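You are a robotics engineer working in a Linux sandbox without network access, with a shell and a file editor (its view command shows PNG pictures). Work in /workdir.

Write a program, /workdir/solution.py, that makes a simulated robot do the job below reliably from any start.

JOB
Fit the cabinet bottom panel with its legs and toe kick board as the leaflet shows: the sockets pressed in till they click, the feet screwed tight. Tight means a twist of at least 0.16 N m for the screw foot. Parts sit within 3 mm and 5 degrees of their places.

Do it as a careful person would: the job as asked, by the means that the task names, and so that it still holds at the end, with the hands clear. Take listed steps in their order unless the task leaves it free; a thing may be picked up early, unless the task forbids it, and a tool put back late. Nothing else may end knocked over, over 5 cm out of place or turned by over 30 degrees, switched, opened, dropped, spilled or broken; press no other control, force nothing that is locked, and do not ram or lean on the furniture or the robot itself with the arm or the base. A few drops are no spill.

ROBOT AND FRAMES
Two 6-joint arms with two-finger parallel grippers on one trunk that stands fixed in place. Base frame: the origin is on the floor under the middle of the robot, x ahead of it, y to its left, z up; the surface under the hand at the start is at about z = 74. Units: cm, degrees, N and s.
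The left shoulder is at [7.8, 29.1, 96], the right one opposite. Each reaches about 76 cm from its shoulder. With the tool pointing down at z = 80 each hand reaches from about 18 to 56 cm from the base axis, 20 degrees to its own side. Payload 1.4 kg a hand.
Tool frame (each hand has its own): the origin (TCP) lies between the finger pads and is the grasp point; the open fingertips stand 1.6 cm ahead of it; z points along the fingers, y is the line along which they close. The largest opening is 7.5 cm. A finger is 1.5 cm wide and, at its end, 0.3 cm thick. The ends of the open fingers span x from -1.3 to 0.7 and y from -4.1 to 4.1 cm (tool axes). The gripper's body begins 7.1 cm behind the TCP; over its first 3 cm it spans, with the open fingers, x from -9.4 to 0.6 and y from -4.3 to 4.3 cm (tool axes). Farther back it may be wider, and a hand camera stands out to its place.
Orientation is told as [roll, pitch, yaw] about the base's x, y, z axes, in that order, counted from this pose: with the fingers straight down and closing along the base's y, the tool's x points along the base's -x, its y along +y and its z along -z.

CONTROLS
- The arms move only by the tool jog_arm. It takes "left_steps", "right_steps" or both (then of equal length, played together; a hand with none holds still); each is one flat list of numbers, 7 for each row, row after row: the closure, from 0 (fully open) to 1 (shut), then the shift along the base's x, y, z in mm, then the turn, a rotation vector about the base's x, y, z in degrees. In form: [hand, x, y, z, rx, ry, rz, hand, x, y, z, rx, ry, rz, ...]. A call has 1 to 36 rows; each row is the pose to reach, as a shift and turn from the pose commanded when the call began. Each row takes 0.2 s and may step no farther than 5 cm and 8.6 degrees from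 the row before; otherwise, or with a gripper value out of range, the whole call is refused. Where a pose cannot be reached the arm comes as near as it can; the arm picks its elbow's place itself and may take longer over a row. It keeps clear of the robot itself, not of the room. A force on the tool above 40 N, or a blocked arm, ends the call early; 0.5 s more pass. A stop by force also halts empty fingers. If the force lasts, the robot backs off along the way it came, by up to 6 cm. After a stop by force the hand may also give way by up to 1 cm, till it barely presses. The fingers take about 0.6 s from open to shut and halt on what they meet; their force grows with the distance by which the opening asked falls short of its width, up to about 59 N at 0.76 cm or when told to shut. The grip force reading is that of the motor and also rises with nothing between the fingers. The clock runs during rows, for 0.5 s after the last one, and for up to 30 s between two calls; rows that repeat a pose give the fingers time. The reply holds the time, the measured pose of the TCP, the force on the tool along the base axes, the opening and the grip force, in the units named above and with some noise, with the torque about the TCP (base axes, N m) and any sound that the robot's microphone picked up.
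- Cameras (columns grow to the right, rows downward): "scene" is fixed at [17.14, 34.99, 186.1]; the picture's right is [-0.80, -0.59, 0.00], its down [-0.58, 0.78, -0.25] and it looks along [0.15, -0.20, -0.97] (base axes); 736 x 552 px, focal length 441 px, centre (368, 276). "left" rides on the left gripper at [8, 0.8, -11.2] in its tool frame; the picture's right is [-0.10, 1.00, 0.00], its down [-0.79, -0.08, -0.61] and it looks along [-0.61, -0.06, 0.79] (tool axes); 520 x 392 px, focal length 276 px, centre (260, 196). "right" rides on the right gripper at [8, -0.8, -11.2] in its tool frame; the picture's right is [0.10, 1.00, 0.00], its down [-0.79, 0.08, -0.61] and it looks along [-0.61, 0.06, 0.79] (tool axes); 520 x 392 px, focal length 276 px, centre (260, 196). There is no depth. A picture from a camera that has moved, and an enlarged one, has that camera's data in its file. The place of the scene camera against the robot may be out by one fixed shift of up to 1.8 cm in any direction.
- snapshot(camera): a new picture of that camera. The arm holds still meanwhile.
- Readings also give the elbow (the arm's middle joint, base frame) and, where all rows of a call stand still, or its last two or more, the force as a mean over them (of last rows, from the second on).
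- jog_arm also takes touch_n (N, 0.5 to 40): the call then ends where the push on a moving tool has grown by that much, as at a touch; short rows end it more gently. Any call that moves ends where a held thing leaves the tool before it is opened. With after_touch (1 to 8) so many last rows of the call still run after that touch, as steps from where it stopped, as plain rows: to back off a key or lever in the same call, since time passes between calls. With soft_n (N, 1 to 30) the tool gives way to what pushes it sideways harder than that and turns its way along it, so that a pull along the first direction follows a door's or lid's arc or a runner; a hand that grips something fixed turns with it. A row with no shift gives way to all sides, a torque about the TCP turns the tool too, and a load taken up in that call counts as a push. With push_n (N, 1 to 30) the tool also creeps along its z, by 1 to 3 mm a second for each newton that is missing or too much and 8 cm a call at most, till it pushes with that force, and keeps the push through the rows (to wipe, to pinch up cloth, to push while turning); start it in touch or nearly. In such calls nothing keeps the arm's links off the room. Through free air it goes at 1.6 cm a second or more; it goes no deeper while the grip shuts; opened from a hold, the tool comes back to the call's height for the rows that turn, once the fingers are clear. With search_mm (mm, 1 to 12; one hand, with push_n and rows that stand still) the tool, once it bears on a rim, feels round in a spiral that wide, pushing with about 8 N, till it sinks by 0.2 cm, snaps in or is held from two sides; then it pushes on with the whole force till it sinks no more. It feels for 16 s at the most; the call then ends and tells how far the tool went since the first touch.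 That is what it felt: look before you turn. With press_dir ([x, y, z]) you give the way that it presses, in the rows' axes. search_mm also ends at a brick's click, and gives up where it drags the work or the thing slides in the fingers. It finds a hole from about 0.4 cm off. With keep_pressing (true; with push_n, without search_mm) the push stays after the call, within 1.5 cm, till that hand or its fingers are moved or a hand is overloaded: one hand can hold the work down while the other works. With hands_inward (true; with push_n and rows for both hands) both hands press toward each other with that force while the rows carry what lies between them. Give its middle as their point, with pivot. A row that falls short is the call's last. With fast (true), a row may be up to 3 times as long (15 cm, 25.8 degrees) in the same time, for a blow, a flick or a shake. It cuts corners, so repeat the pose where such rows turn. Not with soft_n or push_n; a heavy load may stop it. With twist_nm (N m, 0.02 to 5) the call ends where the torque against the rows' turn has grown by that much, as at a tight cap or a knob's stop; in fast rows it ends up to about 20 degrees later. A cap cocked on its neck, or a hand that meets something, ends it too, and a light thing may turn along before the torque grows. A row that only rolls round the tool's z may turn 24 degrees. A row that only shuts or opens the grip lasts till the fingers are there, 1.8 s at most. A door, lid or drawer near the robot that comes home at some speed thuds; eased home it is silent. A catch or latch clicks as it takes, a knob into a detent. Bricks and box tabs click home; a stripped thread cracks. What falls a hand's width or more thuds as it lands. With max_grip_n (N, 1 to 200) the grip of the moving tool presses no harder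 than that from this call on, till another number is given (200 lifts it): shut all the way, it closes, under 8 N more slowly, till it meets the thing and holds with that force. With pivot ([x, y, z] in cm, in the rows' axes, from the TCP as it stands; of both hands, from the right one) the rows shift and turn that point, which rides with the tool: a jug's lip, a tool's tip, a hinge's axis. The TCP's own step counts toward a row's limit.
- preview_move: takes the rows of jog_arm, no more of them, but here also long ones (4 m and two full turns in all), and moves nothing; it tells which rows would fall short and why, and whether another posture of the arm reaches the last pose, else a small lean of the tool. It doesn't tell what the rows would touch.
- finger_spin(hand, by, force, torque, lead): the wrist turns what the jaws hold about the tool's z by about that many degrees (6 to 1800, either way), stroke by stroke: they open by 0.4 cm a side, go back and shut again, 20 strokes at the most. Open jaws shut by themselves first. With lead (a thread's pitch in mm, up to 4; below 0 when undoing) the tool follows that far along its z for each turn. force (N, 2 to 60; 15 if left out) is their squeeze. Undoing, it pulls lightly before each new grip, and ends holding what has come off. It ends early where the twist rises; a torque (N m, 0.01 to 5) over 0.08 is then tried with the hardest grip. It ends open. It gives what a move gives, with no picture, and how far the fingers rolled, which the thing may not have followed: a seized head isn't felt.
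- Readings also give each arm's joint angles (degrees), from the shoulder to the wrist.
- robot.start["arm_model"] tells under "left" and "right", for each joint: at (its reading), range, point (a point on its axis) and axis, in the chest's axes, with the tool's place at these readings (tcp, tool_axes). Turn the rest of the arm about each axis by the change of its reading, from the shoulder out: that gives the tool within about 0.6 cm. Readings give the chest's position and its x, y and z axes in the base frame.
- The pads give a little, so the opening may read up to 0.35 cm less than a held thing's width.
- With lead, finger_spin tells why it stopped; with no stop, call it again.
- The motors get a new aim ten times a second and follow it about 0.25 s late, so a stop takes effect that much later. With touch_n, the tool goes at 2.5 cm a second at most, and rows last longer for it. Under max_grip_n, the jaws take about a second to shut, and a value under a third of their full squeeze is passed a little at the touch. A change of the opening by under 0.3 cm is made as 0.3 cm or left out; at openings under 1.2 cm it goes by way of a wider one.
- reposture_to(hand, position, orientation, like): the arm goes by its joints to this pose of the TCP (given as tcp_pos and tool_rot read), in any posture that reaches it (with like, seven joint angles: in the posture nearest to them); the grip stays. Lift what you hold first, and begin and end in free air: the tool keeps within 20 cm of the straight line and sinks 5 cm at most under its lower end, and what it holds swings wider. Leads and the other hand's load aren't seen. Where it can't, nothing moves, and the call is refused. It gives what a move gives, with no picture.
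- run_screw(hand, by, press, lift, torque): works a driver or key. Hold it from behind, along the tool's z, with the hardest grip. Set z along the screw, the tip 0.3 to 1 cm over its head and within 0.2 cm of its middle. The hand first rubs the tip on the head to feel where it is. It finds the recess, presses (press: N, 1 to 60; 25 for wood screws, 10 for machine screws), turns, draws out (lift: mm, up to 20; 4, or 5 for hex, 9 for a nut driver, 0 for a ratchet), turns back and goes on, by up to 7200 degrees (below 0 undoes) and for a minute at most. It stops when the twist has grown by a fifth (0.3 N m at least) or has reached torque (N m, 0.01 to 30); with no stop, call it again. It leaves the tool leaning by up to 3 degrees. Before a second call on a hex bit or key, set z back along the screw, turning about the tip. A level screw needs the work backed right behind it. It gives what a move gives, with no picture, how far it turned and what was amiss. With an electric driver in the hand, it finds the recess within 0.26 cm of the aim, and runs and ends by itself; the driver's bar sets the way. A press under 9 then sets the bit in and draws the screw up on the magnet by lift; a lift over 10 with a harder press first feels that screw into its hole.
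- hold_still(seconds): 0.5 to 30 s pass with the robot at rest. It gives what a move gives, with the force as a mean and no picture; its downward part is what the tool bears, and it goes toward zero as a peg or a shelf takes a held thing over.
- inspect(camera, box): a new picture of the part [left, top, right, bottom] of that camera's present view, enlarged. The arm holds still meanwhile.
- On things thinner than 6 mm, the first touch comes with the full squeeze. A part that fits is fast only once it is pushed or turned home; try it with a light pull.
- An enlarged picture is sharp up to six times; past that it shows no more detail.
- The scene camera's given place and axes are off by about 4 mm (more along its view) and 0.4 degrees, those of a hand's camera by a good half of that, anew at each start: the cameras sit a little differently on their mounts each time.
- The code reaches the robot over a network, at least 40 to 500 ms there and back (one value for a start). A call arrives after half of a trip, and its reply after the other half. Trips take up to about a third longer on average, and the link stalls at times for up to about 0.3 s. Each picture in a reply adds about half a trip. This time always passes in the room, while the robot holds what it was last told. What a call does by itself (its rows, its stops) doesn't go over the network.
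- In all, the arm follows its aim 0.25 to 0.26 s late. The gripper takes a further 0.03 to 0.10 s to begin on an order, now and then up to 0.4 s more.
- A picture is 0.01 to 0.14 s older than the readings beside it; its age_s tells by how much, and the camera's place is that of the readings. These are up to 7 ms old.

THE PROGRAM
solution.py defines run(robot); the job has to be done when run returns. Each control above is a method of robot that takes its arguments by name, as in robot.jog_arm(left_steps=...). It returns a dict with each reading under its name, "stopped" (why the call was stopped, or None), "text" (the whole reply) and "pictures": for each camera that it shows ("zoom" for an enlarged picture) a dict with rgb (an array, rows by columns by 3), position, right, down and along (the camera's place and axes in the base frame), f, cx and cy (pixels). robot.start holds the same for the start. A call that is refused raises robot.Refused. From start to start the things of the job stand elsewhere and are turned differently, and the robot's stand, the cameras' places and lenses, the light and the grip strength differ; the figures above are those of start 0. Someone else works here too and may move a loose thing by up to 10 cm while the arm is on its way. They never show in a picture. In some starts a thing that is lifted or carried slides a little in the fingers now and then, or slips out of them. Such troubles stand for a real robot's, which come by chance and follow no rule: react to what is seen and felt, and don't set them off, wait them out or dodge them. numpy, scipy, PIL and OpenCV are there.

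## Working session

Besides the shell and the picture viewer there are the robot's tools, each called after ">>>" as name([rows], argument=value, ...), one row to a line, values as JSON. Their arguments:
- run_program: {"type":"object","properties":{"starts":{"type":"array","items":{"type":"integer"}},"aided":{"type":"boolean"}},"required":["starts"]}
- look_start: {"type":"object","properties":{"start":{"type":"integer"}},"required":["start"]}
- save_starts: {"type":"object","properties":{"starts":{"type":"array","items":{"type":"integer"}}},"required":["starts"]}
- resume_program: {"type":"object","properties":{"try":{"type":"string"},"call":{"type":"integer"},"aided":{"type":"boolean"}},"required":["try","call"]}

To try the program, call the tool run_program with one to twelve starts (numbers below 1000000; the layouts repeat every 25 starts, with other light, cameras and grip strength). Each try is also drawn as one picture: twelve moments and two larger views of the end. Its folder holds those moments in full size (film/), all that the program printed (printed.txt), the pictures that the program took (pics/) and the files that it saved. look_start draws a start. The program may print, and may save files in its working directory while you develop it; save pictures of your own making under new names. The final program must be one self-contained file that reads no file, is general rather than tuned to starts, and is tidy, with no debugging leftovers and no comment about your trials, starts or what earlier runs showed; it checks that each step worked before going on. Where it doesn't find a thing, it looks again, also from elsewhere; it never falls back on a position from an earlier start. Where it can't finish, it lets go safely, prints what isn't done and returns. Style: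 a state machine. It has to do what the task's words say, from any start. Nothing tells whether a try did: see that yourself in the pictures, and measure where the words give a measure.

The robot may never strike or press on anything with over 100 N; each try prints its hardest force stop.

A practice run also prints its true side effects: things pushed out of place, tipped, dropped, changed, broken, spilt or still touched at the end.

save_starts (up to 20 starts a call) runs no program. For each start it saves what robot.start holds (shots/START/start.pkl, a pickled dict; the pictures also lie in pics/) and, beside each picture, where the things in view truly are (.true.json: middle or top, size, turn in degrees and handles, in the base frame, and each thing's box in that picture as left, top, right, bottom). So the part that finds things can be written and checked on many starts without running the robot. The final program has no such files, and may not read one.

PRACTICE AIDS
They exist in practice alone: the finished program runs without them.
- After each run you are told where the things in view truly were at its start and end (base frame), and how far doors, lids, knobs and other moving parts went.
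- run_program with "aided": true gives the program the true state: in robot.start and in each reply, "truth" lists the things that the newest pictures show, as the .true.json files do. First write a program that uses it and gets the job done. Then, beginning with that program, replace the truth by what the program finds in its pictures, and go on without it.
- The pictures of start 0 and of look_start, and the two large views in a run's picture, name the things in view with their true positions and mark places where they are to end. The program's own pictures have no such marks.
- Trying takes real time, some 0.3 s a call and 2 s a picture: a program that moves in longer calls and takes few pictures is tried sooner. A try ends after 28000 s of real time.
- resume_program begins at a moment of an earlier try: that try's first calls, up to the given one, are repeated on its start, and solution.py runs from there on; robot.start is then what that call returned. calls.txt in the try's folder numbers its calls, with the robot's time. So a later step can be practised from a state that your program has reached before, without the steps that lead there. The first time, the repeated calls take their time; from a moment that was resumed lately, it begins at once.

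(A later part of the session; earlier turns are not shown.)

```bash
cd /workdir && cat src/65_world.py
```

```text
# ---------------------------------------------------------------- what lies on the table

CELL = 0.4


class Part:
    """A thing that has been found."""

    def __init__(self, kind, frame, sunk=False):
        self.kind, self.frame, self.sunk = kind, frame, sunk
        self.examined, self.read_from, self.out_of_sight = False, [], False
        self.handy, self.seated, self.confirmed = False, False, False
        self.set_downs, self.failures, self.shunned = 0, 0, []

    @property
    def shape(self):
        return self.kind.sunk if self.sunk else self.kind.shape

    @property
    def middle(self):
        return apply(self.frame, self.kind.shape.middle)

    @property
    def fallen(self):
        return self.kind is BOARDS and lean_of(self.frame) > 8

    @property
    def needs_stop(self):
        """A leg's tenon can only be read while it stands where a camera gets near; a fallen board is stood up first."""
        return self.fallen or (self.kind is LEGS and (lean_of(self.frame) > 20 or self.out_of_sight))

    @property
    def things(self):
        return [(shape, self.frame) for shape in ([BOARD, BRACKETS, PINS] if self.kind is BOARDS else [self.shape])]


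def seen_share(view, shape, frame, hidden):
    points = apply(frame, shape.points[::3])
    points = points[view.shows(points, 1) & ((points - view.eye) @ view.frame[:3, 2] > 5)]
    return (sample(hidden, view.project(points)) == 0).sum() / len(shape.points[::3])


def shows_there(found, kind):
    """Whether a fit has found the thing; the board's colour differs little from that of a holder in shade."""
    return found.support > 0.35 and found.score > (0.15 if kind is BOARDS and found.support > 0.55 else 0.4)


class World:
    """The panel, the loose parts round it and those fitted to it."""

    def __init__(self, panel):
        self.panel, self.loose, self.fitted, self.missed, self.lumps, self.racks = panel, [], {}, [], [], []
        self.fixtures = [(STAND, np.eye(4)), (UNSEEN, panel)]
        self.grid = np.stack(np.meshgrid(np.arange(-32, 48, CELL), np.arange(-76, 76, CELL), [-1.8], indexing='ij'), -1)[:, :, 0]
        self.grid = self.grid + panel[:3, 3]
        self.table = np.ones(self.grid.shape[:2], np.uint8)

    def place_panel(self, frame):
        """The fitted parts go where the panel goes."""
        frame = upright(frame, PANEL_Z)
        for part in self.fitted.values():
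            part.frame = frame @ inv(self.panel) @ part.frame
        self.panel = frame

    def parts(self, kind):
        return [part for part in self.loose if part.kind is kind]

    def missing(self, kind):
        return kind.count - sum(part.kind is kind for part in [*self.loose, *self.fitted.values()])

    def supports(self):
        return [(SLAB, self.panel)] + [thing for kind in HOLDERS for part in self.parts(kind) for thing in part.things]

    def things(self, but=None):
        return [thing for part in [*self.loose, *self.fitted.values()] if part is not but and part.kind.holds
                for thing in part.things]

    def obstacles(self, but=None):
        """What the hand keeps clear of; a standing board gets more room, as it topples at a touch."""
        boards = [(BOARD_ROOM, part.frame) for part in self.parts(BOARDS) if part is not but and not part.fallen]
        return Obstacles(self.supports(), self.fixtures + self.racks + boards + self.things(but))

    def hiding(self, view, shape, frame, but=None, more=()):
        """The pixels in which other things hide this one or can be taken for it."""
        points = apply(frame, shape.points[::7])
        reach = norm(points - view.eye) - 0.6
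        leaflet = [thing for thing in self.fixtures if thing[0] is LEAFLET]
        things = [(other, at) for other, at in self.things(but) + self.supports() if other is not shape or but is None]
        hidden = view.mask([(other, at) for other, at in [*things, *leaflet, *more]
                            if (other.colour == shape.colour and other is not SLAB)
                            or other.blocks(apply(inv(at), view.eye), apply(inv(at), points), reach).any()])
        if shape.colour in ('black', 'grey'):
            margin = np.ones((2 * int(0.6 * view.pixels_per_cm(frame[:3, 3])) + 1,) * 2, np.uint8)
            hidden |= view.mask(leaflet) > cv2.dilate(view.paint(np.zeros_like(hidden), shape, frame), margin)
        return hidden

    def evidence(self, views, shape, frame, but=None, more=()):
        """How well the views show the shape at this pose, and how much of it they could show."""
        scores, weights = [0], [1e-3]
        for view in views:
            if seen_share(view, shape, frame, view.hidden) > 0.25:
                hidden = self.hiding(view, shape, frame, but, more)
                scores.append(match(view, shape, frame, 0.7, hidden)[0])
                weights.append(ramp(seen_share(view, shape, frame, hidden), 0.25, 0.9) * ramp(view.pixels_per_cm(frame[:3, 3]), 0, 7))
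        return np.average(scores, weights=weights), sum(weights)

    def plan(self, views, colour, height, things=()):
        """For each cell of the table, the colour that the views show at a height over it, and whether any does."""
        grid, total, count = self.grid + height * UP, 0, 0
        for view in views:
            pixels = view.project(grid)
            seen = view.shows(grid, 2) & (sample(view.mask(things), pixels) == 0) & ((grid - view.eye) @ view.frame[:3, 2] > 5)
            total, count = total + seen * sample(view.colour(colour), pixels), count + seen
        return (total / (count + 0.1)).astype(np.float32), (count > 0).astype(np.float32)

    def find_table(self, views):
        """The rectangle that is mostly wood and reaches equally far to both sides of the panel."""
        wood, seen = self.plan(views, 'wood', 0)
        gain = np.where(norm(self.grid - self.panel[:3, 3]) < 18, 0.5, seen * (wood - 0.6))
        right, left = np.split(np.percentile(gain[35:130], 60, 0), 2)
        half = max(np.cumsum(left + right[::-1]).argmax() - 2, 50)
        columns = slice(len(right) - half, len(right) + half)
        sums = np.cumsum(np.median(gain[:, columns], 1))
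        self.table[:] = 0
        self.table[sums[:len(sums) // 2].argmin() + 3:, columns] = 1

    def find_leaflet(self, view):
        """The leaflet leans behind the panel; it takes the place of the room that was kept clear so far."""
        guess = self.panel @ pose([25, 0, -0.9], rot_about('y', 31))
        guess, _ = best_match(view, LEAFLET, turned(LEAFLET, guess, range(-16, 17, 4)), 10, view.hidden)
        found = max((fit(view, LEAFLET, frame, [2, 2, 0.1, 0.2, 0.3, 4], reach=1.5) for back in (0, 1.5, 3)
                     for frame in turned(LEAFLET, shifted(guess, [back, 0, 0]), (-6, 0, 6))), key=lambda result: result.support)
        self.fixtures = [(STAND, np.eye(4)), (LEAFLET, found.frame)]
        return found

    def candidates(self, views, kind):
        """The places where a thing of this kind may lie, with its heading if it is a long one; the likeliest first."""
        large = kind.shape.size.max() > 10
        things = [thing for thing in self.things() + self.supports() if thing[0].colour == kind.shape.colour
                  or (thing[0] is BOARD and not large)] + self.fixtures[1:]
        colour, seen = self.plan(views, kind.shape.colour, min(kind.shape.size[2], 6) * (1 if large else 0.6), things)
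        headings, scores = range(0, 180, 4) if large else [0], []
        for heading in headings:
            outline = rectangle(*kind.shape.size[:2]) if large else circle(2.0)
            corners = (outline @ rot_about('z', heading)[:2, :2].T / CELL)[:, ::-1]
            half = int(abs(corners).max()) + 6
            inside = cv2.fillConvexPoly(np.zeros((2 * half + 1,) * 2, np.float32), np.int32((corners + half) * 16), 1, shift=4)
            around = cv2.dilate(inside, np.ones((11, 11), np.uint8)) - inside
            inner, outer = (cv2.filter2D(colour, -1, kernel) / (0.8 * cv2.filter2D(seen, -1, kernel) + 0.2 * kernel.sum())
                            for kernel in (inside, around))
            scores.append(inner - 0.6 * outer)
        score, heading = np.max(scores, 0) * self.table, np.argmax(scores, 0)
        peaks = np.argwhere((score == cv2.dilate(score, np.ones((9, 9), np.uint8))) & (score > 0.15))
        return [(self.grid[tuple(at)], headings[heading[tuple(at)]]) for at in sorted(peaks, key=lambda at: -score[tuple(at)])]

    def rests(self, kind, place, heading):
        """The ways in which a thing may rest at a place: each a list of poses, and whether it is sunk in a holder."""
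        if kind.shape.size.max() > 10:
            yield [kind.shape.resting(rot_about('z', heading + angle), place) for angle in range(-6, 7, 2)], False
            return
        under = [(shape, abs(apply(inv(frame), place))[:2] - shape.size[:2] / 2) for shape, frame in self.supports()]
        heights = {1.8 for _, gap in under if gap.max() < 1} | ({0} if all(gap.max() > -2 for _, gap in under) else set())
        for axis, lean in kind.leans:
            headings = np.arange(0, 360 if lean % 180 else kind.period or 1, 15)
            levels = [(height, False) for height in heights]
            if lean == 0 and kind.sunk and any(shape is not SLAB and gap.max() < 0 for shape, gap in under):
                levels.insert(0, (1.8 - kind.depth, True))
            for height, sunk in levels:
                yield [kind.shape.resting(axes, place + height * UP) for axes in rot_about('z', headings) @ rot_about(axis, lean)], sunk

    def identify(self, views, kind, place, heading=0, but=None):
        """The thing of this kind near a place, and how sure that is."""
        best = None, 0
        for frames, sunk in self.rests(kind, place, heading):
            shape = kind.sunk if sunk else kind.shape
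            shares = [seen_share(view, shape, frames[0], view.hidden) for view in views]
            masks = {view: self.hiding(view, shape, frames[0], but) for view, share in zip(views, shares) if share > 0.25}
            for view in sorted(masks, key=lambda view: -seen_share(view, shape, frames[0], masks[view]) ** 3 * view.pixels_per_cm(place))[:2]:
                guess, score = best_match(view, shape, frames, 2.5, masks[view])
                if score > 0.3:
                    found = fit(view, shape, guess, ON_TABLE, masks[view])
                    score, weight = self.evidence(views, shape, found.frame, but)
                    sure = (0.7 * score + 0.3 * found.support) * ramp(weight, -1, 0.6) - 0.04 * (lean_of(found.frame) > 10)
                    if sure > best[1] + 0.02:
                        best = Part(kind, found.frame, sunk), sure
            if best[1] > 0.85:
                break
        return best

    def facing(self, views, board):
        """The board's pose with its brackets on the side where they show, and how plain that is."""
        frames, scores = [board.frame @ turn('z', angle) for angle in (0, 180)], [0, 0]
        for side, solid in itertools.product((0, 1), BRACKETS.solids):
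            score, weight = self.evidence(views, Shape('black', [solid]), frames[side], board, [(BOARD, board.frame)])
            scores[side] += (score - 0.3) * weight
        debug('facing', np.array(scores))
        return frames[int(np.argmax(scores))], np.ptp(scores)

    def update(self, views):
        """Forgets the loose things that the views show to be gone, and looks for all that are missing."""
        for part in list(self.loose):
            score, weight = self.evidence(views, part.shape, part.frame, part)
            if score < 0.3 and weight > 0.7:
                debug('gone', part.kind.name, part.middle, score, weight)
                self.loose.remove(part)
        for kinds in ([BOARDS], HOLDERS[:1], HOLDERS[1:], [CLIPS], [FEET], [SOCKETS, LEGS]):
            found = [self.identify(views, kind, *place) for kind in kinds if self.missing(kind)
                     for place in self.candidates(views, kind)[:2 * self.missing(kind) + 2 + 4 * (len(kinds) > 1 and bool(kind.holds))]]
            for part, sure in sorted(found, key=lambda result: -result[1]):
                if part: debug('   cand', part.kind.name, part.middle, '%.2f lean %.0f' % (sure, lean_of(part.frame)), part.sunk)
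                if part and self.missing(part.kind):
                    self.admit(part, sure, views)

    def admit(self, part, sure, views):
        """Takes up a newly seen thing; the more often one was missed at that place, the surer it has to be."""
        misses = [other for other in self.missed if other.kind is part.kind and norm(other.middle - part.middle) < 2]
        crowded = any(norm(part.middle - other.middle) < 2.8 for other in [*self.loose, *self.fitted.values()] if other.kind.holds)
        borne = self.on_table(part.middle + 1.5 * unit(self.panel[:3, 3] - part.middle)[None])
        if sure > min(0.5 + 0.1 * max(len(misses) - 1, 0), 0.8) and borne and not (crowded and part.kind.holds):
            part.confirmed, part.shunned = bool(misses), misses[-1].shunned if misses else []
            self.loose.append(part)
            if part.kind is BOARDS:
                part.frame = self.facing(views, part)[0]

    def seats(self, kind, station):
        """The poses in which a part sits right at a station."""
        x, y = STATIONS[station]
        place, headings = {'socket': ([x, y, -1], (90, -90)), 'leg': ([x, y, 1], range(0, 360, 90)),
                           'clip': ([x, y, 2.6], [180]), 'foot': ([x, y, 7], range(0, 360, 30)),
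                           'board': ([x - EYE_X - PIN_Y, 0, 0], [-90])}[kind.name]
        return self.panel @ pose(place, rot_about('z', headings))

    def on_table(self, points):
        cells = np.clip((points - self.grid[0, 0])[..., :2] / CELL, 0, np.array(self.table.shape) - 1).astype(int)
        return self.table[cells[..., 0], cells[..., 1]].all(-1)

    def stops(self, part, lasting=False):
        """Poses in which a part can rest for a while, near the middle; lasting: not on or behind the panel."""
        shape, long, lean = part.kind.shape, part.kind is BOARDS, lean_of(part.frame)
        places = apply(self.panel, [[x, y, -1.8] for x in np.arange(-15.5, 8 if lasting else 21, 2.5) for y in np.arange(-45, 46, 2.5)])
        frames = pose(places[:, None], rot_about('z', np.arange(0, 180, 15) if long else [0])).reshape(-1, 4, 4)
        radius = norm((shape.corners - shape.middle)[:, :2 if lean < 20 else 3]).max()
        sole = np.c_[np.linspace(-16, 16, 13), np.zeros((13, 2))] if long else np.c_[circle(radius, sides=8), np.zeros(8)]
        points = apply(frames, sole)
        level = (clearance(points + UP, 0, self.supports() + self.lumps) > 1.2) & self.on_table(points)
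        for support, frame in self.supports():
            if long != (support is SLAB) and (long or not lasting):
                inside = (abs(apply(inv(frame) @ frames, sole / 2)[..., :2]) < (support.size[:2] / 2 - 0.5 if long else 6)).all((1, 2))
                frames[inside, 2, 3] += 1.8
                level |= inside
        frames = frames[level & (clearance(points + UP, 0, self.lumps) > 0)]
        body = np.concatenate([sole + height * UP for height in np.linspace(1, shape.size[2], 3)])
        room = clearance(apply(frames, body), 2, self.obstacles(part).others)
        frames = frames[room > 0]
        costs, chosen = norm(frames[:, :2, 3] - self.panel[:2, 3] * [0.9, 0.6]) / 8 - room[room > 0], []
        while len(chosen) < (36 if long else 8) and np.isfinite(costs).any():
            chosen.append(frames[costs.argmin()])
            costs[norm(frames[:, :3, 3] - chosen[-1][:3, 3]) + 25 * norm(frames[:, :3, 0] - chosen[-1][:3, 0]) < (14 if long else 9)] = np.inf
        leans = [np.eye(3)] + [part.frame[:3, :3]] * bool(20 < lean < 150) + [rot_about('x', 90)] * bool(lean > 110)
        return [shape.resting(frame[:3, :3] @ rot_about('z', angle) @ axes, frame[:3, 3])
                for frame in chosen for axes in leans for angle in range(0, 360, 180 if long else 30)]

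    def slides(self, part):
        """Poses close by, with room all round, to which a part on the table can be dragged."""
        frames = np.array([shifted(part.frame, [*shift, 0]) for reach in (1.5, 2.5, 4) for shift in circle(reach, sides=12)])
        points = apply(frames, part.kind.shape.points[::3])
        free = clearance(points, 0, self.supports() + self.obstacles(part).others + self.lumps) > 0.8
        return [] if part.sunk else list(frames[free & self.on_table(points)])

    def best_move(self, arms, parts, seats, held=None, direct=True):
        """The part that is best fitted next, and its next carry; None where there is no way."""
        for effort in range(3):
            moves = [(part, choose_move(arms, part, seats, self.stops(part) if effort else [], self.obstacles(part),
                                        direct and not part.needs_stop, self.slides(part) if effort > 1 else None, held))
                     for part in parts]
            best = min(((part, move) for part, move in moves if move), key=lambda pair: pair[1].cost, default=None)
            if best and best[1].cost < (REGRIP_COST + 3, 22, np.inf)[effort]:
                break
        return best

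    def aside(self, arms, part, obstacles, held=None):
        """A carry that takes a part to a handier place, or None."""
        stops = [stop for stop in self.stops(part, lasting=True) if norm(stop[:2, 3] - part.frame[:2, 3]) > 8]
        for slides in (None, []) if stops else ():
            move = choose_move(arms, part, stops, [], obstacles, slides=slides, held=held)
            if move:
                return move._replace(final=False)
        return None

    def endangered(self, arms, part):
        """Whether the legs, once they stand on the panel, will keep the hands from a part."""
        if part.kind is SOCKETS or apply(inv(self.panel), part.middle)[0] < 5:
            return False
        later = self.aside(arms, part, Obstacles(self.supports(), self.fixtures + [(ASSEMBLY, self.panel)]))
        if not later or later.cost <= 5:
            return not later
        now = self.aside(arms, part, Obstacles(self.supports(), self.fixtures))
        return bool(now) and later.cost > now.cost + 1
```

```bash
cd /workdir && cat src/50_plan.py
```

```text
# ---------------------------------------------------------------- planning

Move = namedtuple('Move', 'arm hold grip target final cost')
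Obstacles = namedtuple('Obstacles', 'supports others')
BACK_OFF = 6.0
LIFT = 2.8
REGRIP_COST = 4.0
MOST_LEAD = 11.5                                        # the robot takes an arm that lags more for blocked


def hand_points(width):
    """Centres and radii of balls that cover the hand, in the tool frame."""
    balls = []
    for z, back, thick in [(1.5, -0.6, 0.3), (0.6, -1.3, 0.45), (-0.5, -2.1, 0.65), (-1.5, -2.9, 0.9),
                           (-2.6, -4.0, 1.3), (-3.6, -5.4, 1.8), (-4.6, -7.4, 2.2), (-5.6, -9.4, 2.5)]:
        for x, side, out in itertools.product(np.linspace(0.6, back, int((0.6 - back) / 1.4) + 2), (1, -1), (0, thick)):
            balls.append([x, side * (width / 2 + out), z, 0.4 * (z < -3)])
    balls += [[x, y, -7.6, 1.5] for x in np.linspace(-8.4, -0.4, 5) for y in np.linspace(-3.4, 3.4, 4)]
    balls += [[-4.4, 0, z, 3.6] for z in (-11, -14, -17)] + [[-8.5, 0, -9.8, 2], [8.4, 0, -12.1, 2.6]]
    balls += [[x, 0, -12.1, 1.2] for x in (0, 1.7, 3.4, 5.1)]
    balls = np.array(balls)
    return balls[:, :3], balls[:, 3]


def arm_points(side, joints):
    """Centres and radii of balls that cover the wrist and forearm."""
    swing, lift = np.radians(-side * joints[..., :1]), np.radians(joints[..., 1:2])
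    fore = lift + np.radians(joints[..., 2:3])
    pitch = fore + np.radians(joints[..., 3:4])
    ahead = np.concatenate([np.cos(swing), np.sin(swing), 0 * swing], -1)

    def way(angle):
        return np.sin(angle) * ahead + np.cos(angle) * UP

    elbow = shoulder(side) + 2 * ahead + 26.4 * way(lift)
    bend = elbow + 24.5 * way(fore) + 6 * way(fore - np.pi / 2)
    motor = bend + 7.4 * way(pitch) + 6 * way(pitch - np.pi / 2)
    return np.stack([motor, bend, 0.75 * bend + 0.25 * elbow, (bend + elbow) / 2], -2), np.full(4, 4.8)


def clearance(points, radii, things, table=False):
    """The least gap, up to 3 cm, between each set of balls and the things."""
    flat, sizes = points.reshape(-1, 3), np.broadcast_to(radii, points.shape[:-1]).ravel()
    gaps = np.minimum(flat[:, 2] - TABLE_Z - sizes, 3.0) if table else np.full(len(flat), 3.0)
    low, high = (flat - sizes[:, None]).min(0) - 3, (flat + sizes[:, None]).max(0) + 3
    for shape, frame in things:
        corners = apply(frame, shape.corners)
        if (corners.min(0) < high).all() and (corners.max(0) > low).all():
            local = apply(inv(frame), flat)
            near = np.flatnonzero((abs(local - shape.middle) - shape.size / 2).max(1) - sizes < 3)
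            for solid in shape.solids:
                gap = (local[near] @ solid.normals.T - solid.offsets).max(1) - sizes[near]
                gaps[near] = np.minimum(gaps[near], gap)
    return gaps.reshape(points.shape[:-1]).min(-1)


def robot_points(side, tools, width):
    """The balls of hand and arm for each tool pose."""
    hand, hand_radii = hand_points(width)
    arm, arm_radii = arm_points(side, joints_for(side, tools))
    return np.concatenate([apply(tools, hand), arm], -2), np.r_[hand_radii, arm_radii]


def backed_off(tools, share=1.0):
    return pose(share * UP) @ tools @ pose([0, 0, -share * BACK_OFF])


def grip_at(hold, headings, tilts):
    """Tool poses in the part's frame."""
    axes = tool_axes(headings, tilts)
    pad = np.array([hold.pad[0], 0, hold.pad[1]])
    drop = -(axes[:, 2] @ (np.array([[0.6, 0, 1.6], [-0.6, 0, 1.5]]) - pad).T).min(1)
    return pose(np.maximum(hold.height, hold.floor + drop)[:, None] * UP + [hold.along, 0, 0] - axes @ pad, axes)


def grips_of(part, arms, thorough):
    """The ways to take a part: the holds, and the tool poses in its frame.  thorough: also those for tight spots."""
    kind = part.kind
    level = np.degrees(np.arctan2(part.frame[2, 1], part.frame[2, 0])) if 10 < lean_of(part.frame) < 170 else 0
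    choices = [(hold, 1) for hold in kind.holds]
    if thorough:
        choices += [(hold._replace(cost=hold.cost + 2.2 - play, play=play), 0.5)
                    for hold in kind.holds + kind.spare_holds for play in (1.5, 0.8)]
    holds, grips = [], []
    for hold, step in choices:
        headings = hold.headings or level + np.arange(0, 360, 15 * step)
        tools = grip_at(hold, *(grid.ravel() for grid in np.meshgrid(headings, np.arange(-180, 180, 7.5 * step))))
        useful = np.isfinite([posture_costs(arm, part.frame @ tools, LIFT) for arm in arms]).any(0)
        tools = tools[useful | ((step == 1) & (tools[:, 2, 2] < 0.8))]
        points, radii = hand_points(hold.width + 0.3)
        if len(tools):
            tools = tools[clearance(apply(tools, points), radii, [(kind.shape, np.eye(4))]) > 0.05]
        holds, grips = holds + [hold] * len(tools), [*grips, *tools]
    return holds, np.array(grips)


def posture_costs(arm, tools, rise):
    """How awkward it is to work at each tool pose; infinite where the arm can't."""
    costs = np.full(len(tools), np.inf)
    lowest = apply(tools, [[0, 2, 1.5], [0, -2, 1.5], [-9.4, 0, -4.7], [10, 0, -11]])[..., 2].min(-1)
    able = (tools[:, 2, 2] < -0.25) & (abs(tools[:, 2, 1]) < 0.65) & (lowest > TABLE_Z)
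    able[able] = joint_margin(arm.joints_near(tools[able])) > 4
    tools = tools[able]
    joints = np.array([arm.joints_near(at) for at in (tools, shifted(tools, rise * UP), backed_off(tools))])
    margin, stretch = joint_margin(joints).min(0), ramp(joints[..., 2].min(0), 65, 30)
    tilt = np.degrees(np.arccos(-tools[:, 2, 2].clip(-1, 1)))
    outward = np.degrees(np.arcsin(-tools[:, 2, 0].clip(-1, 1)))
    costs[able] = np.where(margin > 4, (tilt / 50) ** 2 + 3 * ramp(tilt, 52, 75) + 3 * ramp(margin, 22, 4) ** 2
                           + stretch ** 2 + 4 * tools[:, 2, 1] ** 2 + 0.5 * ramp(outward, 15, -15), np.inf)
    return costs


def crowding_costs(arm, tools, holds, rise, obstacles):
    """What it costs to come so near to other things at each tool pose; infinite where the hand would hit them."""
    costs = np.zeros(len(tools))
    for hold in set(holds):
        mine = np.array([other == hold for other in holds])
        opened = np.stack([backed_off(tools[mine], share) for share in (0, 0.15, 0.4, 0.7, 1)], 1)
        shut = np.stack([shifted(tools[mine], share * rise * UP) for share in (0.5, 1)], 1)
        (wide, radii), (narrow, _) = robot_points(arm.side, opened, hold.width + hold.play), robot_points(arm.side, shut, hold.width)
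        points = np.concatenate([wide, narrow], 1)
        under = clearance(points, radii, obstacles.supports, table=True).min(1)
        beside = clearance(points, radii, obstacles.others).min(1)
        costs[mine] = np.where((under > 0.05) & (beside > 0.15), 3 * ramp(beside, 1.6, 0.15) ** 2 + 2 * ramp(under, 0.35, 0.05), np.inf)
    return costs


def overrun(arm, tool, force):
    """By how much (cm) the aim runs too far ahead of the tool under this force, or too near to the robot's stand."""
    joints = arm.joints_near(tool)
    here, ahead = (linkage(arm.side, joints + lead)[0] for lead in (0, arm.lead(joints, force, tool[:3, 3])))
    return max(norm((ahead - here)[:3, 3]) - MOST_LEAD, 1.5 - 2 * clearance(*robot_points(arm.side, ahead, 4), [(STAND, np.eye(4))]))


def firm_way(arm, tool, force):
    """The way to press down with this force: slanted just so far as it takes to keep the aim in bounds."""
    for slant in (0, 0.07, 0.14, 0.21, 0.28):
        ways = np.c_[circle(slant, sides=12), np.full(12, -1)]
        overruns = [overrun(arm, tool, force * way) for way in ways]
        if min(overruns) < 0:
            break
    debug('  firm', force, slant, ways[np.argmin(overruns)], '%.1f' % min(overruns))
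    return ways[np.argmin(overruns)]


def cheapest_carries(costs, seats, regrip, direct):
    """The best run of up to four carries (grip, from, to) from place 0 to one of the places 1 to seats, and its cost."""
    reached, runs, best = np.r_[0, np.full(costs.shape[1] - 1, np.inf)], {0: []}, (None, np.inf)
    for count in range(4 if len(costs) else 0):
        taking = reached + costs
        putting = taking.min(1)[:, None] + costs
        grips, reached = putting.argmin(0), putting.min(0)
        sources = taking.argmin(1)[grips]
        runs = {place: runs[sources[place]] + [(grips[place], sources[place], place)] for place in np.flatnonzero(np.isfinite(reached))}
        seat = 1 + reached[1:seats + 1].argmin()
        if reached[seat] < best[1] and (direct or count):
            best = runs[seat], reached[seat]
        reached[:seats + 1] = np.inf
        reached += regrip
    return best


def choose_move(arms, part, seats, stops, obstacles, direct=True, slides=None, held=None):
    """The next carry of a part: to one of its seats, or to a stop from which another grip gets it further.

    direct: whether it may go to a seat at once.  slides: for a thorough search, the poses to which it can be
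    dragged.  held: the Move whose grip already holds it.
    """
    holds, grips = grips_of(part, arms, slides is not None)
    if held:
        holds, grips = holds + [held.hold], np.r_[grips, [held.grip]]
    stops = [*stops, *(slides or [])]
    places = np.array([part.frame, *seats, *stops])
    rises, weights = np.array([(LIFT, 1)] + [(part.kind.rise, 1.5)] * len(seats) + [(LIFT, 0.6)] * len(stops)).T
    extra = np.array([hold.cost / 2 for hold in holds])
    costs = np.array([[weight * posture_costs(arm, place @ grips, rise) + extra for arm in arms]
                      for place, rise, weight in zip(places, rises, weights)])
    for side in (-1, 1) if part.kind.sweep else ():
        costs[1] += [2 * posture_costs(arm, places[1] @ pose([side * part.kind.sweep, 0, 0]) @ grips, rises[1]) for arm in arms]
    costs[1:len(places) - len(slides or []), :, [hold.pad == PAST_TIPS for hold in holds]] = np.inf
    for tool in part.shunned:
        costs[0] += 4 * (norm((part.frame @ grips)[:, :3, :3] - tool[:3, :3]).sum(1) < 0.9)
    if held:
        costs[0] = np.inf
        costs[0, arms.index(held.arm), -1] = 0
    costs = costs.reshape(len(places), -1).T
    checked = np.isinf(costs)
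    checked[:, 0] |= bool(held)
    for attempt in range(120):
        rows = np.flatnonzero(np.isfinite(costs).sum(1) > 1)
        carries, total = cheapest_carries(costs[rows], len(seats), REGRIP_COST * (1 + part.set_downs / 2), direct)
        if not carries:
            break
        if all(checked[rows[row], ends].all() for row, *ends in carries):
            row, _, place = carries[0]
            owner, grip = divmod(rows[row], len(grips))
            return Move(arms[owner], holds[grip], grips[grip], places[place], place <= len(seats), total)
        for _, *ends in carries:
            rows = np.argsort(np.where(checked[:, ends].all(1), np.inf, costs[:, ends].sum(1)))[:24 + 6 * attempt]
            for place, (owner, arm) in itertools.product(ends, enumerate(arms)):
                mine = rows[~checked[rows, place] & (rows // len(grips) == owner)]
                grip = mine % len(grips)
                costs[mine, place] += crowding_costs(arm, places[place] @ grips[grip], [holds[k] for k in grip], rises[place], obstacles)
                if part.kind.snap and 0 < place <= len(seats):
                    costs[mine, place] += [max(0.4 + 0.7 * overrun(arm, tool, -part.kind.snap * UP), 0) for tool in places[place] @ grips[grip]]
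                checked[mine, place] = True
                rows = rows[np.isfinite(costs[rows, place])]
    return None


def choose_stroke(arms, seat, obstacles):
    """The arm, and the tool poses round a foot (clockwise, 7.5 degrees apart) that turn it farthest in one stroke."""
    headings, best = np.arange(360, -360, -7.5), (-np.inf, None, None)
    for arm, tilt in itertools.product(arms, (0, 8, 16, 24, 32, 45)):
        grips = grip_at(FEET.holds[0], headings, np.full(len(headings), tilt))
        costs = posture_costs(arm, seat @ grips, 1.5)
        able = np.flatnonzero(costs < 3.2)
        costs[able] += crowding_costs(arm, seat @ grips[able], FEET.holds[:1] * len(able), 1.5, obstacles) / 3
        for run in np.split(np.arange(len(costs)), np.flatnonzero(~(costs < 4))):
            merit = len(run) * (1 - abs(tilt - 16) / 100)
            if len(run) > 5 and merit > best[0]:
                best = merit, arm, grips[run[1:]]
    return best[1:]


def route(arm, tool, obstacles, load=None):
    """Joint readings that take the tool to a pose over whatever is in the way; load: points that ride with it."""
    start, end = arm.joints, arm.joints_at(tool)
    share = np.linspace(0, 1, 31)[:, None]
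    bump = np.sin(np.pi / 2 * ramp(np.minimum(share, 1 - share), 0, 0.3))
    width, best = max(arm.width, FULL_OPENING * (1 - arm.closure)), None
    for ahead, rise in itertools.product((0, 4, 8, -4), (0, 3, 6, 10, 14, 19)):
        wait = 0.25 * ramp(rise + abs(ahead), 0, 9)
        plain = np.array([linkage(arm.side, joints)[0] for joints in start + ramp(share, wait, 1 - wait) * (end - start)])
        heights = plain[:, 2, 3:]
        detour = bump * (ahead * np.eye(3)[0] + np.maximum(heights[[0, -1]].max() + rise - 3 - heights, rise / 3) * UP * (rise > 0))
        path = unstretched(joints_for(arm.side, shifted(plain, detour)), JOINT_LOW[2] + 13 * bump)
        path = np.clip(path, JOINT_LOW + 3 * bump - 2, JOINT_HIGH - 3 * bump + 2)
        tools = np.array([true_tool(arm.side, joints, arm.errors) for joints in path])
        points, radii = robot_points(arm.side, tools, width)
        if load is not None:
            points, radii = np.concatenate([points, apply(tools, load)], 1), np.r_[radii, np.zeros(len(load))]
        gaps = clearance(points, radii, obstacles.supports + obstacles.others, table=True)
        wanted = np.min([gaps[k] - 0.1 + 0.25 * norm(points - points[k]).max(1) for k in (0, -1)] + [np.full(len(path), 2.5)], 0)
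        short = np.maximum(wanted - gaps, 0).max() + (abs(np.diff(path, axis=0)).max() > 40)
        if best is None or short < best[0] - 0.1:
            best = short, path
        if short < 0.2:
            break
    if best[0] > 0.3: debug('   route short %.1f' % best[0], arm.name, start, end, load is not None, why_short(arm, best[1], width, load, obstacles))
    return list(best[1][1:-1]) + [end]


def travel(arm, tool, obstacles, load=None):
    """Takes the tool to a pose in free air: briskly when empty, gently with a load."""
    arm.follow(route(arm, tool, obstacles, load), *((7.0, 14.0) if load is None else (4.0, 7.5)))
    if arm.lagging or not arm.aim_known:
        debug('resync', arm.name, arm.aim_known, arm.aim - arm.joints)
        arm.reposture(arm.aim)
        if arm.lagging:
            raise Setback(f'the {arm.name} arm is held back')
```

```bash
cd /workdir && cat src/68_grip.py dev/dbg.py dev/guard.py dev/off.py
```

```text
# ---------------------------------------------------------------- working with a held part

# How a part goes in: how high over its seat it meets the rim, below which height it is in, the force that takes it
# that far, the headings in which it can be dipped in, from where to where it is slid then, and its leading point.
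Entry = namedtuple('Entry', 'touch inside force headings slide tip', defaults=(range(0, 360, 30), (-0.35, 0.9), (0, 0, 0)))
ENTRIES = {'socket': Entry(0.9, 0.58, 11), 'leg': Entry(1.6, 1.1, 5, range(45, 360, 90)),
           'clip': Entry(6.0, 5.4, 3, slide=(0.7, -1.2)), 'foot': Entry(1.6, 1.41, 5, slide=(-0.5, 0.9)),
           'board': Entry(1.4, 1.0, 1.5, tip=(0, PIN_Y, 2.75))}
DIP = 9.0
MOST_SAG = np.repeat([0.4, 1.0], 3)
PIN_GAP = 1.28                                          # from a pin to the middle of the eye that it touches
FINE_LEG = Shape('black', LEG.solids, 0.1)


def grips_something(arm, hold):
    return -0.45 < arm.width - hold.width < 0.25


def without_spin(frame, former):
    """The pose with the turn about its own axis that it had before."""
    return frame @ turn('z', -rotvec(former[:3, :3].T @ frame[:3, :3])[2])


def read_tenon(view, frame, hidden):
    """A standing leg's pose, turned as its square tenon shows."""
    frame, _ = best_match(view, LEG, [frame], 1.5, hidden)
    frame = fit(view, LEG, frame, [1, 1, 0.2, 2, 2, 8], hidden).frame
    return max((fit(view, FINE_LEG, frame @ turn('z', angle), [0.2, 0.2, 0.2, 1, 1, 20], hidden, 0.25, frame[:3, :3])
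                for angle in range(0, 90, 15)), key=lambda result: result.support)


class Grip:
    """A part in a hand, and the pose to which it is being worked."""

    def __init__(self, move, part):
        self.arm, self.hold, self.part, self.goal = move.arm, move.hold, part, move.target
        self.entry, self.arm.weight, self.arm.clicked = ENTRIES[part.kind.name], part.kind.weight, False
        planned, self.tip, self.phase, self.mishaps = inv(move.grip), pose(self.entry.tip), 0, 0
        self.sag = np.zeros(6)
        self.held = self.trusted = shifted(planned, step_between(planned, inv(self.arm.tool) @ part.frame)[:3] * [1, 0, 1])

    @property
    def frame(self):
        return self.arm.tool @ self.held

    @property
    def offset(self):
        """Shift and turn from the goal to the part, at its leading point."""
        return step_between(self.goal @ self.tip, self.frame @ self.tip)

    @property
    def load(self):
        return apply(self.held, np.concatenate([shape.points[::8] for shape, _ in self.part.things]))

    @property
    def place(self):
        """The shift from the goal to the part, in the goal's axes."""
        return self.offset[:3] @ self.goal[:3, :3]

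    def tool_at(self, offset):
        return nudged(self.goal @ self.tip, offset) @ inv(self.held @ self.tip)

    def tool_for(self, height=0.0):
        return self.tool_at(np.r_[height * UP, 0, 0, 0])

    def tool_by(self, place):
        """The tool pose to ask for, so that the part comes to a place given in the goal's axes."""
        return self.tool_at(np.r_[self.goal[:3, :3] @ place, 0, 0, 0] - self.sag)

    def move_by(self, *places):
        """Takes the part through free air to these places, and learns at each by how much the arm misses it."""
        for place in places:
            self.arm.line(self.tool_by(place))
            miss = self.offset - np.r_[self.goal[:3, :3] @ place, 0, 0, 0]
            self.sag = np.clip(self.sag + 0.4 * miss, -MOST_SAG, MOST_SAG)
            debug('  by', np.array(place), self.place - place, self.offset[3:])
        self.check()

    def push(self, places, forces, point=None):
        """Takes the part through places while it is pushed with forces at a point of it, all in the goal's axes."""
        point, tools = self.entry.tip if point is None else point, map(self.tool_by, places)
        self.arm.play([self.arm.aim_for(tool, self.goal[:3, :3] @ force, apply(tool @ self.held, point))
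                       for tool, force in zip(tools, forces)])
        debug('  push', np.array(places[-1]), np.array(forces[-1]), '->', self.place, self.offset[3:], 'F %.1f' % self.arm.pressing())
        self.check()

    def stand_level(self):
        """Presses the board's lower edge down at its goal's height and takes from that how high and how level it lies in the fingers."""
        for _ in range(4):
            place = self.place * [1, 1, 0]
            self.push([place] * 6, np.outer([0, 1, 2, 3, 4, 4], -UP), np.zeros(3))
            error = step_between(np.eye(4), inv(self.goal) @ self.frame) * [0, 0, 1, 0, 1, 0]
            self.held = self.trusted = inv(self.arm.tool) @ self.goal @ nudged(inv(self.goal) @ self.frame, -error)
            debug('  level', error)
            if abs(error[2]) < 0.4 and abs(error[4]) < 1.5:
                return
        raise Setback('the board does not stand level')

    def check(self):
        if not grips_something(self.arm, self.hold):
            raise Setback(f'the {self.part.kind.name} is not in the fingers')

    def refit(self, view, world, doubtful=False):
        """Takes from the hand's picture how the part lies in the fingers; a large slide counts only where it shows plainly."""
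        tool, kind, guess = self.arm.tool, self.part.kind, self.frame
        hidden = world.hiding(view, kind.shape, guess, self.part)
        tight, loose = (fit(view, kind.shape, guess, spread, hidden, reach, tool[:3, :3], tool @ self.trusted)
                        for spread, reach in (([0.2, 0.15, 0.2, 1, 1, 3], 0.5), ([1, 0.3, 1, 3, 15, 10], 1.3)))
        lead = 0.06 if loose.support > 0.8 or doubtful else 0.25
        slid = loose.support > tight.support + lead + 0.3 * ramp(loose.cover, 0.4, 0.15)
        found = loose if slid else tight
        if found.support > 0.3:
            self.held = inv(tool) @ (found.frame if kind.period else without_spin(found.frame, guess))
            self.trusted = self.held if slid or found.cover > 0.55 else self.trusted
        debug('  inhand', step_between(guess, self.frame), 'tight %.2f %.2f %.2f' % tight[2:], 'loose %.2f' % loose.support, 'SLID' * bool(slid))
        keep('hand', view, [(kind.shape, self.frame)], hidden)

    def aim(self, offset, force, way=-UP):
        tool = self.tool_at(np.asarray(offset, float))
        return self.arm.aim_for(tool, force * way, (tool @ self.held @ self.tip)[:3, 3])

    def work(self, offsets, forces):
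        """Takes the part through these offsets from the goal while it is pressed down with these forces."""
        self.arm.play([self.aim(offset, force) for offset, force in zip(offsets, forces)], joint_step=3.5)
        debug('  work ->', self.offset, 'F %.1f' % self.arm.pressing(), self.arm.width)
        self.check()

    def press(self, height, force, rows=4, place=None):
        """Brings the part upright to a height over the goal and presses it down there; returns the height reached."""
        offset = np.r_[self.offset[:2] if place is None else place, height, 0, 0, 0]
        way = firm_way(self.arm, self.arm.tool, force) if force > 12 else -UP
        self.arm.play(list(np.linspace(self.arm.aim, self.aim(offset, force, way), rows + 1)[1:]))
        debug('  press %.2f %.0f ->' % (height, force), self.offset, 'F %.1f' % self.arm.pressing(), self.arm.width)
        self.check()
        return self.offset[2]

    def feel_rim(self, place):
        """Rests the part on the rim beside the hole and takes the goal's height from that; False if it is in already."""
        entry = self.entry
        self.work([np.r_[place[:2], entry.touch + up, 0, 0, 0] for up in (0.5, 0.5, 0.5, 0.3, 0, 0, 0, 0, 0)],
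                  np.array([0, 0, 0, 0, 0.1, 0.4, 0.7, 1, 1]) * entry.force)
        error = self.offset - np.r_[place[:2], entry.touch, 0, 0, 0]
        if error[2] < -0.7 or error[:3] @ unit(place) < -0.4:
            return False
        self.goal = shifted(self.goal, error[2] * UP)
        self.work([np.r_[place[:2], entry.touch + 0.6, 0, 0, 0]] * 2 + [np.r_[0, 0, entry.touch + 0.6, 0, 0, 0]] * 2, [0] * 4)
        return True

    def swings(self):
        """Whether the part follows a swing to either side; one that is caught in its hole does not."""
        middle, swing, ends = self.offset, np.r_[1.1 * self.goal[:3, 0], 0, 0, 0], []
        for side in (1, -1, 0):
            self.work([middle + side * swing] * 4, [0] * 4)
            ends.append(self.place[0])
        debug('  swing %.2f' % (ends[0] - ends[1]))
        return ends[0] - ends[1] > 1.0

    def dips(self, obstacles):
        """The directions in which the arm has the reach and the room to dip the part, the best first."""
        arm, ways = self.arm, (self.goal[:3, :3] @ rot_about('z', list(self.entry.headings)))[:, :, 0]
        tools = np.array([self.tool_at(np.r_[self.entry.touch * UP, DIP * np.cross(UP, way)]) for way in ways])
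        gaps = clearance(*robot_points(arm.side, tools, self.hold.width), obstacles.supports + obstacles.others)
        outward = ways @ unit(arm.tool[:3, 0] * [-1, -1, 0])
        costs = 4 * ramp(joint_margin(arm.joints_near(tools)), 28, 8) + 4 * ramp(gaps, 0.4, -0.4) - 0.6 * abs(outward) - 0.2 * outward
        debug('  dips', costs)
        return ways[np.argsort(costs)[:(costs < costs.min() + 1.5).sum()]]

    def spiral(self, radii, forces, yaw, count):
        """Rubs the part over the rim in a spiral, from the first radius and force to the second, and ends in the middle.

        The force swells and ebbs on the way, since friction holds the soft arm back.
        """
        angle, height = np.radians(45) * np.arange(count) + self.phase, self.entry.touch - 0.05
        reach, pushes = np.linspace(*radii, count), np.linspace(*forces, count) * (1 + 0.7 * np.sin(1.7 * angle))
        offsets = np.c_[reach * np.cos(angle), reach * np.sin(angle), np.full(count, height),
                        np.cos(0.6 * angle), np.sin(0.6 * angle), yaw * np.sin(0.77 * angle)]
        self.phase += 2
        self.work([offsets[0], *offsets, *[[0, 0, height, 0, 0, 0]] * 2], [0, *pushes, *[forces[1]] * 2])

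    def tilt_in(self, way, yaw):
        """Dips the part's low edge past the rim, slides it up against the far side and rights it there."""
        lean, (start, end) = DIP * np.cross(UP, way), self.entry.slide
        marks = [(start, 0.6, 0, 0, 0), (start, 0.6, 1, 0, 0), (start, 0.4, 1, 0, 0), (start, 0, 1, 0, 1.5),
                 (end / 3, -0.1, 1, yaw, 1.5), (end, -0.1, 1, -yaw, 1.5), (0.8 * end, -0.1, 0.5, yaw, 2.5),
                 (0.55 * end, -0.1, 0, -yaw, 3), (0.1 * end, -0.1, -0.15, 0, 3)]
        marks = np.array([np.r_[along * way + (self.entry.touch + up) * UP, tilt * lean + spin * UP, force]
                          for along, up, tilt, spin, force in marks])
        rows = np.concatenate([marks[:1]] + [np.linspace(a, b, 4)[1:] for a, b in zip(marks, marks[1:])])
        self.work(rows[:, :6], rows[:, 6])

    def take_anew(self):
        """Lets a part that is jammed in its hole right itself between the fingers."""
        height = self.press(self.offset[2], 0)
        self.arm.work_fingers(self.hold.width + 0.8)
        self.arm.work_fingers(0)
        self.held = self.trusted = inv(self.arm.tool) @ shifted(self.goal, height / 2 * UP)
        self.check()

    def lower(self):
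        """Lowers the part where it is till something bears it."""
        for _ in range(25):
            if self.arm.pressing() > 2 or apply(self.frame, self.part.kind.shape.points)[:, 2].min() < TABLE_Z:
                return
            self.arm.line(shifted(self.arm.tool, -1.2 * UP))

    def let_go(self):
        self.arm.weight = 0.0
        self.press(self.offset[2], 0)
        self.part.frame = self.frame
        self.arm.work_fingers(self.hold.width + self.hold.play)
        self.arm.line(backed_off(self.arm.tool))


# ---- development aids
import os, pickle, time
np.set_printoptions(precision=2, suppress=True, linewidth=200)
_LOG = None
CLOCK = {'t': 0, 'n': 0}
def debug(*a):
    global _LOG
    if os.path.exists('src'):
        return print(*a)
    if _LOG is None:
        _LOG = open('out.txt', 'w')
    print('[%d %.0f]' % (CLOCK['n'], CLOCK['t']), *a, file=_LOG, flush=True)
class Spy:
    def __init__(s, robot):
        s.truth = None; s._r = robot; s.start = robot.start; s.Refused = robot.Refused; s.last = robot.start
    def __getattr__(s, name):
        def call(**k):
            r = getattr(s._r, name)(**k); CLOCK['n'] += 1; CLOCK['t'] = r.get('time_s', CLOCK['t']); s.last = r
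            if r.get('truth') is not None and 'pictures' in r and r['pictures']: s.truth = CLOCK['truth'] = r['truth']
            extra = {a: b for a, b in r.items() if not a.startswith(('left', 'right', 'chest', 'text', 'time_s', 'pictures', 'truth', 'both')) and b is not None}
            extra = {a: b for a, b in extra.items() if 'joints allow' not in a and not a.startswith(('stopped in', 'stops so'))}
            if STOP.get('raw') and name == 'jog_arm':
                h = 'left' if 'left_steps' in k else 'right'
                debug('   raw', len(k[h + '_steps']) // 7, np.array(k[h + '_steps'][-6:]), 'pos', np.array(r[h + '_tcp_pos']), np.array(r[h + '_tool_rot']), 'F', np.array(r[h + '_contact_force']), 'T', np.array(r[h + '_wrist_torque']), 'J', np.array(r[h + '_joint angles']))
                if STOP['raw'] > 1: debug('   text', r['text'].replace('\n', ' | '))
            if extra and name not in ('snapshot', 'inspect'): debug('   reply', name, extra)
            return r
        return call
def keep(tag, view, items, hidden=None):
    "saves an overlay picture"
    if os.path.exists('src'): return
    im = (255 * (view.rgb / 255) ** .6).astype('uint8')[..., ::-1].copy()
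    hidden = view.hidden if hidden is None else hidden
    im[(hidden > 0) & (cv2.erode(hidden, np.ones((3, 3), 'uint8')) == 0)] = (255, 120, 0)
    k = 2 if im.shape[1] < 600 else 1.5
    im = cv2.resize(im, None, fx=k, fy=k, interpolation=cv2.INTER_CUBIC)
    for sh, T in items:
        P, _, ol = sh.seen_from(apply(inv(T), view.eye))
        for p, s in zip(view.project(apply(T, P)) * k - .5, ol):
            if abs(p).max() < 5000: cv2.circle(im, tuple(int(x) for x in p * 8), 7, (0, 0, 255) if s else (0, 255, 0), -1, cv2.LINE_AA, 3)
    cv2.imwrite('k%04d_%s.jpg' % (CLOCK['n'], tag), im, [1, 85])
    if tag in STOP.get('views', ()):
        names = {id(v): n for n, v in globals().items() if isinstance(v, Shape)}; names.update({id(k.sunk): k.name + ' sunk' for k in ALL_KINDS.values()})
        stash('V' + tag, dict(frame=view.frame, focal=view.focal, centre=view.centre, white=view.white, rgb=view.rgb.astype('uint8'), hidden=np.packbits(view.hidden), mask=np.packbits(hidden), items=[(names.get(id(s)), T) for s, T in items], truth=CLOCK.get('truth')))
def stash(tag, obj):
    if not os.path.exists('src'): pickle.dump(obj, open('s%04d_%s.pkl' % (CLOCK['n'], tag), 'wb'))
def why_short(arm, path, width, load, obstacles):
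    tools = np.array([true_tool(arm.side, joints, arm.errors) for joints in path])
    points, radii = robot_points(arm.side, tools, width)
    if load is not None:
        points, radii = np.concatenate([points, apply(tools, load)], 1), np.r_[radii, np.zeros(len(load))]
    things = obstacles.supports + obstacles.others
    gaps = clearance(points, radii, things, table=True); k = 1 + gaps[1:-1].argmin()
    names = {id(v): n for n, v in globals().items() if isinstance(v, Shape)}
    g = min((float(clearance(points[k], radii, [t])), names.get(id(t[0]), '?')) for t in things)
    ball = np.argmin(clearance(points[k][:, None], radii[:, None], things))
    return 'k%d gap %.1f ends %.1f %.1f %s ball %d at %s' % (k, gaps[k], gaps[0], gaps[-1], g[1], ball, points[k][ball])
TRUE_NAMES = {'leg socket': 'socket', 'plinth leg': 'leg', 'kick clip': 'clip', 'screw foot': 'foot', 'toe kick board': 'board', 'leg holder': 'leg holder', 'socket holder': 'socket holder', 'cabinet bottom panel': 'panel'}
ALL_KINDS = {k.name: k for k in [SOCKETS, LEGS, CLIPS, FEET, BOARDS] + HOLDERS}
def truth_of(job, part, frame=None):
    T = getattr(job.robot, 'truth', None) or []
    mid = apply(part.frame if frame is None else frame, part.kind.shape.middle)
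    mine = [t for t in T if TRUE_NAMES.get(t['name']) == part.kind.name]
    if not mine: return ''
    t = min(mine, key=lambda t: norm(np.array(t['centre']) - mid)); P = [p for p in T if p['name'].startswith('cab')]
    return 'TRUE %s yaw %s tilt %s' % (t['centre'], t['yaw'], t['tilt']) + (' panel %s %s' % (P[0]['centre'][:2], P[0]['yaw']) if P else '')
def truth_all(job):
    T = getattr(job.robot, 'truth', None) or []
    P = [t for t in T if t['name'].startswith('cab')]
    P = CLOCK['P'] = P or CLOCK.get('P')
    if not P: return 'TRUE no panel'
    F = inv(pose(np.array(P[0]['centre']) + 0.9 * UP, rot_about('z', P[0]['yaw'] + 90)))
    out = []
    for name, tag in (('toe kick board', 'B'), ('kick clip', 'c'), ('screw foot', 'f')):
        for t in sorted((t for t in T if t['name'] == name), key=lambda t: t['centre'][1]):
            p = apply(F, t['centre'])
            if abs(p[0]) < 14 and abs(p[1]) < 14 and p[0] < 0: out.append('%s %.1f %.1f %.1f' % (tag, *p) + (' /%.0f' % wrapped(t['yaw'] - P[0]['yaw']) if tag != 'f' else '') + (' tilt %s' % t['tilt'] if t['tilt'] else ''))
    return 'TRUE ' + ' | '.join(out)
def truth_now(job):
    if not job.robot.start.get('truth'): return ''
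    job.robot.inspect(camera='scene', box=job.scene.wide.box(job.world.panel[:3, 3], 44)); return truth_all(job)
def show_world(job, views):
    w = job.world
    for p in w.loose: debug('  W', p.kind.name, p.middle, 'yaw %.0f lean %.0f' % (yaw_of(p.frame), lean_of(p.frame)), p.sunk)
    debug('  missing', {k: w.missing(v) for k, v in ALL_KINDS.items() if w.missing(v)})
    if views: keep('world', views[-1], [t for p in w.loose for t in p.things] + [(PANEL, w.panel)] + w.fixtures[1:])
    if not w.fitted: stash('W', (w.panel, [(p.kind.name, p.frame, p.sunk) for p in w.loose], w.fixtures[1][1], w.table))
def _part(p): return dict(vars(p), kind=p.kind.name)
def _unpart(d):
    p = Part(ALL_KINDS[d['kind']], d['frame']); vars(p).update(d); p.kind = ALL_KINDS[d['kind']]; return p
class Enough(BaseException): pass
STOP = {}
def checkpoint(job, state):
    if state is State.CHOOSE:
        w = job.world
        stash('J', dict(arms=[{k: v for k, v in vars(a).items() if k != 'robot'} for a in job.arms], scene=(job.scene.correction, job.scene.white),
                        panel=w.panel, grid=w.grid, table=w.table, leaflet=w.fixtures[1][1], loose=[_part(p) for p in w.loose],
                        fitted={k: _part(p) for k, p in w.fitted.items()}, left=len(job.steps), lumps=[T for _, T in w.lumps], steps=[(k.name, s) for k, s in job.steps], arm=job.arms.index(job.arm), clock=dict(CLOCK)))
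        if len(job.steps) <= STOP.get('left', -1): raise Enough()
    if CLOCK['t'] > STOP.get('t', 1e9) or job.setbacks > STOP.get('setbacks', 99): raise Enough()
def revive(robot, f):
    D = pickle.load(open(f, 'rb')); job = Job(robot)
    for a, d in zip(job.arms, D['arms']): vars(a).update(d); a.ordered = d.get('ordered', a.aim)
    job.scene.correction, job.scene.white = D['scene']; w = job.world = World(D['panel']); w.grid, w.table = D['grid'], D['table']
    w.fixtures[1] = (LEAFLET, D['leaflet']); w.loose = [_unpart(p) for p in D['loose']]; w.fitted = {k: _unpart(p) for k, p in D['fitted'].items()}
    w.lumps = [(LUMP, T) for T in D.get('lumps', [])]; job.steps = [(ALL_KINDS[k], s) for k, s in D['steps']] if 'steps' in D else job.steps[len(job.steps) - D['left']:]; job.arm = job.arms[D['arm']]; job.calibrated = list(job.arms); CLOCK.update(D['clock'])
    return job
def _experiments():
    if STOP.get('noscrew'):
        def screw(self):
            self.steps.pop(0); return State.CHOOSE
        Job.screw = screw
    if STOP.get('naive'):
        global overrun
        wise = overrun; plain_leave = Job.leave
        overrun = lambda *a: -1 if STOP['naive'] else wise(*a)
        def leave(self, pressed=True):
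            STOP['naive'] = 0; return plain_leave(self, pressed)
        Job.leave = leave
    if STOP.get('nudge'):
        plain_approach = Job.approach
        def approach(self):
            if STOP['nudge']:
                x, y, a = STOP['nudge'].pop(0); old = self.world.panel
                self.world.place_panel(shifted(old, [x, y, 0]) @ turn('z', a)); debug('  NUDGE', x, y, a)
                if self.move.final: self.move = self.move._replace(target=self.world.panel @ inv(old) @ self.move.target)
            return plain_approach(self)
        Job.approach = approach
    if STOP.get('steps'): STEPS[:] = [STEPS[k] for k in STOP['steps']]
    if STOP.get('again'):
        plain = Job.verify_board
        def verify_board(self):
            state = plain(self)
            if not self.steps and STOP['again']:
                STOP['again'] -= 1; self.steps.append((BOARDS, 2)); self.world.loose.append(self.world.fitted.pop(('board', 2)))
                self.part.set_downs = 1
            return state
        Job.verify_board = verify_board
        plain_hang = Job.hang
        def hang(self):
            global PIN_GAP
            if STOP.get('sabotage') and not STOP['again']:
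                STOP['sabotage'] = 0; PIN_GAP = -0.1 if CLOCK['n'] % 2 else 2.66; debug('  SABOTAGE', PIN_GAP)
            try: return plain_hang(self)
            finally: PIN_GAP = 1.28
        Job.hang = hang
def run(robot):
    import traceback, glob
    _experiments()
    robot = Spy(robot); t0 = time.process_time()
    try:
        if STOP.get('resume'): job = revive(robot, STOP["resume"]); job.scene.look(); job.run(State.CHOOSE)
        else: Job(robot).run()
    except Enough: print('stopped early')
    except Exception: debug(traceback.format_exc()); print('EXC', traceback.format_exc()[-200:])
    debug('cpu %.0f' % (time.process_time() - t0))
exec(open('dev/lib.py').read()); exec(open('dev/guard.py').read())
class Dummy:
    Refused=RuntimeError
    start={h+k:v for h in('left','right') for k,v in (('_tool_rot',[0,0,0]),('_tcp_pos',[30,0,100]),('_grip_width',7.5),('_wrist_torque',[0,0,0]))}
def job_at(run,n): return revive(Dummy(),'/workdir/runs/%s/s%04d_J.pkl'%(run,n))
NAMES={id(v):n for n,v in list(globals().items()) if isinstance(v,Shape)}
```

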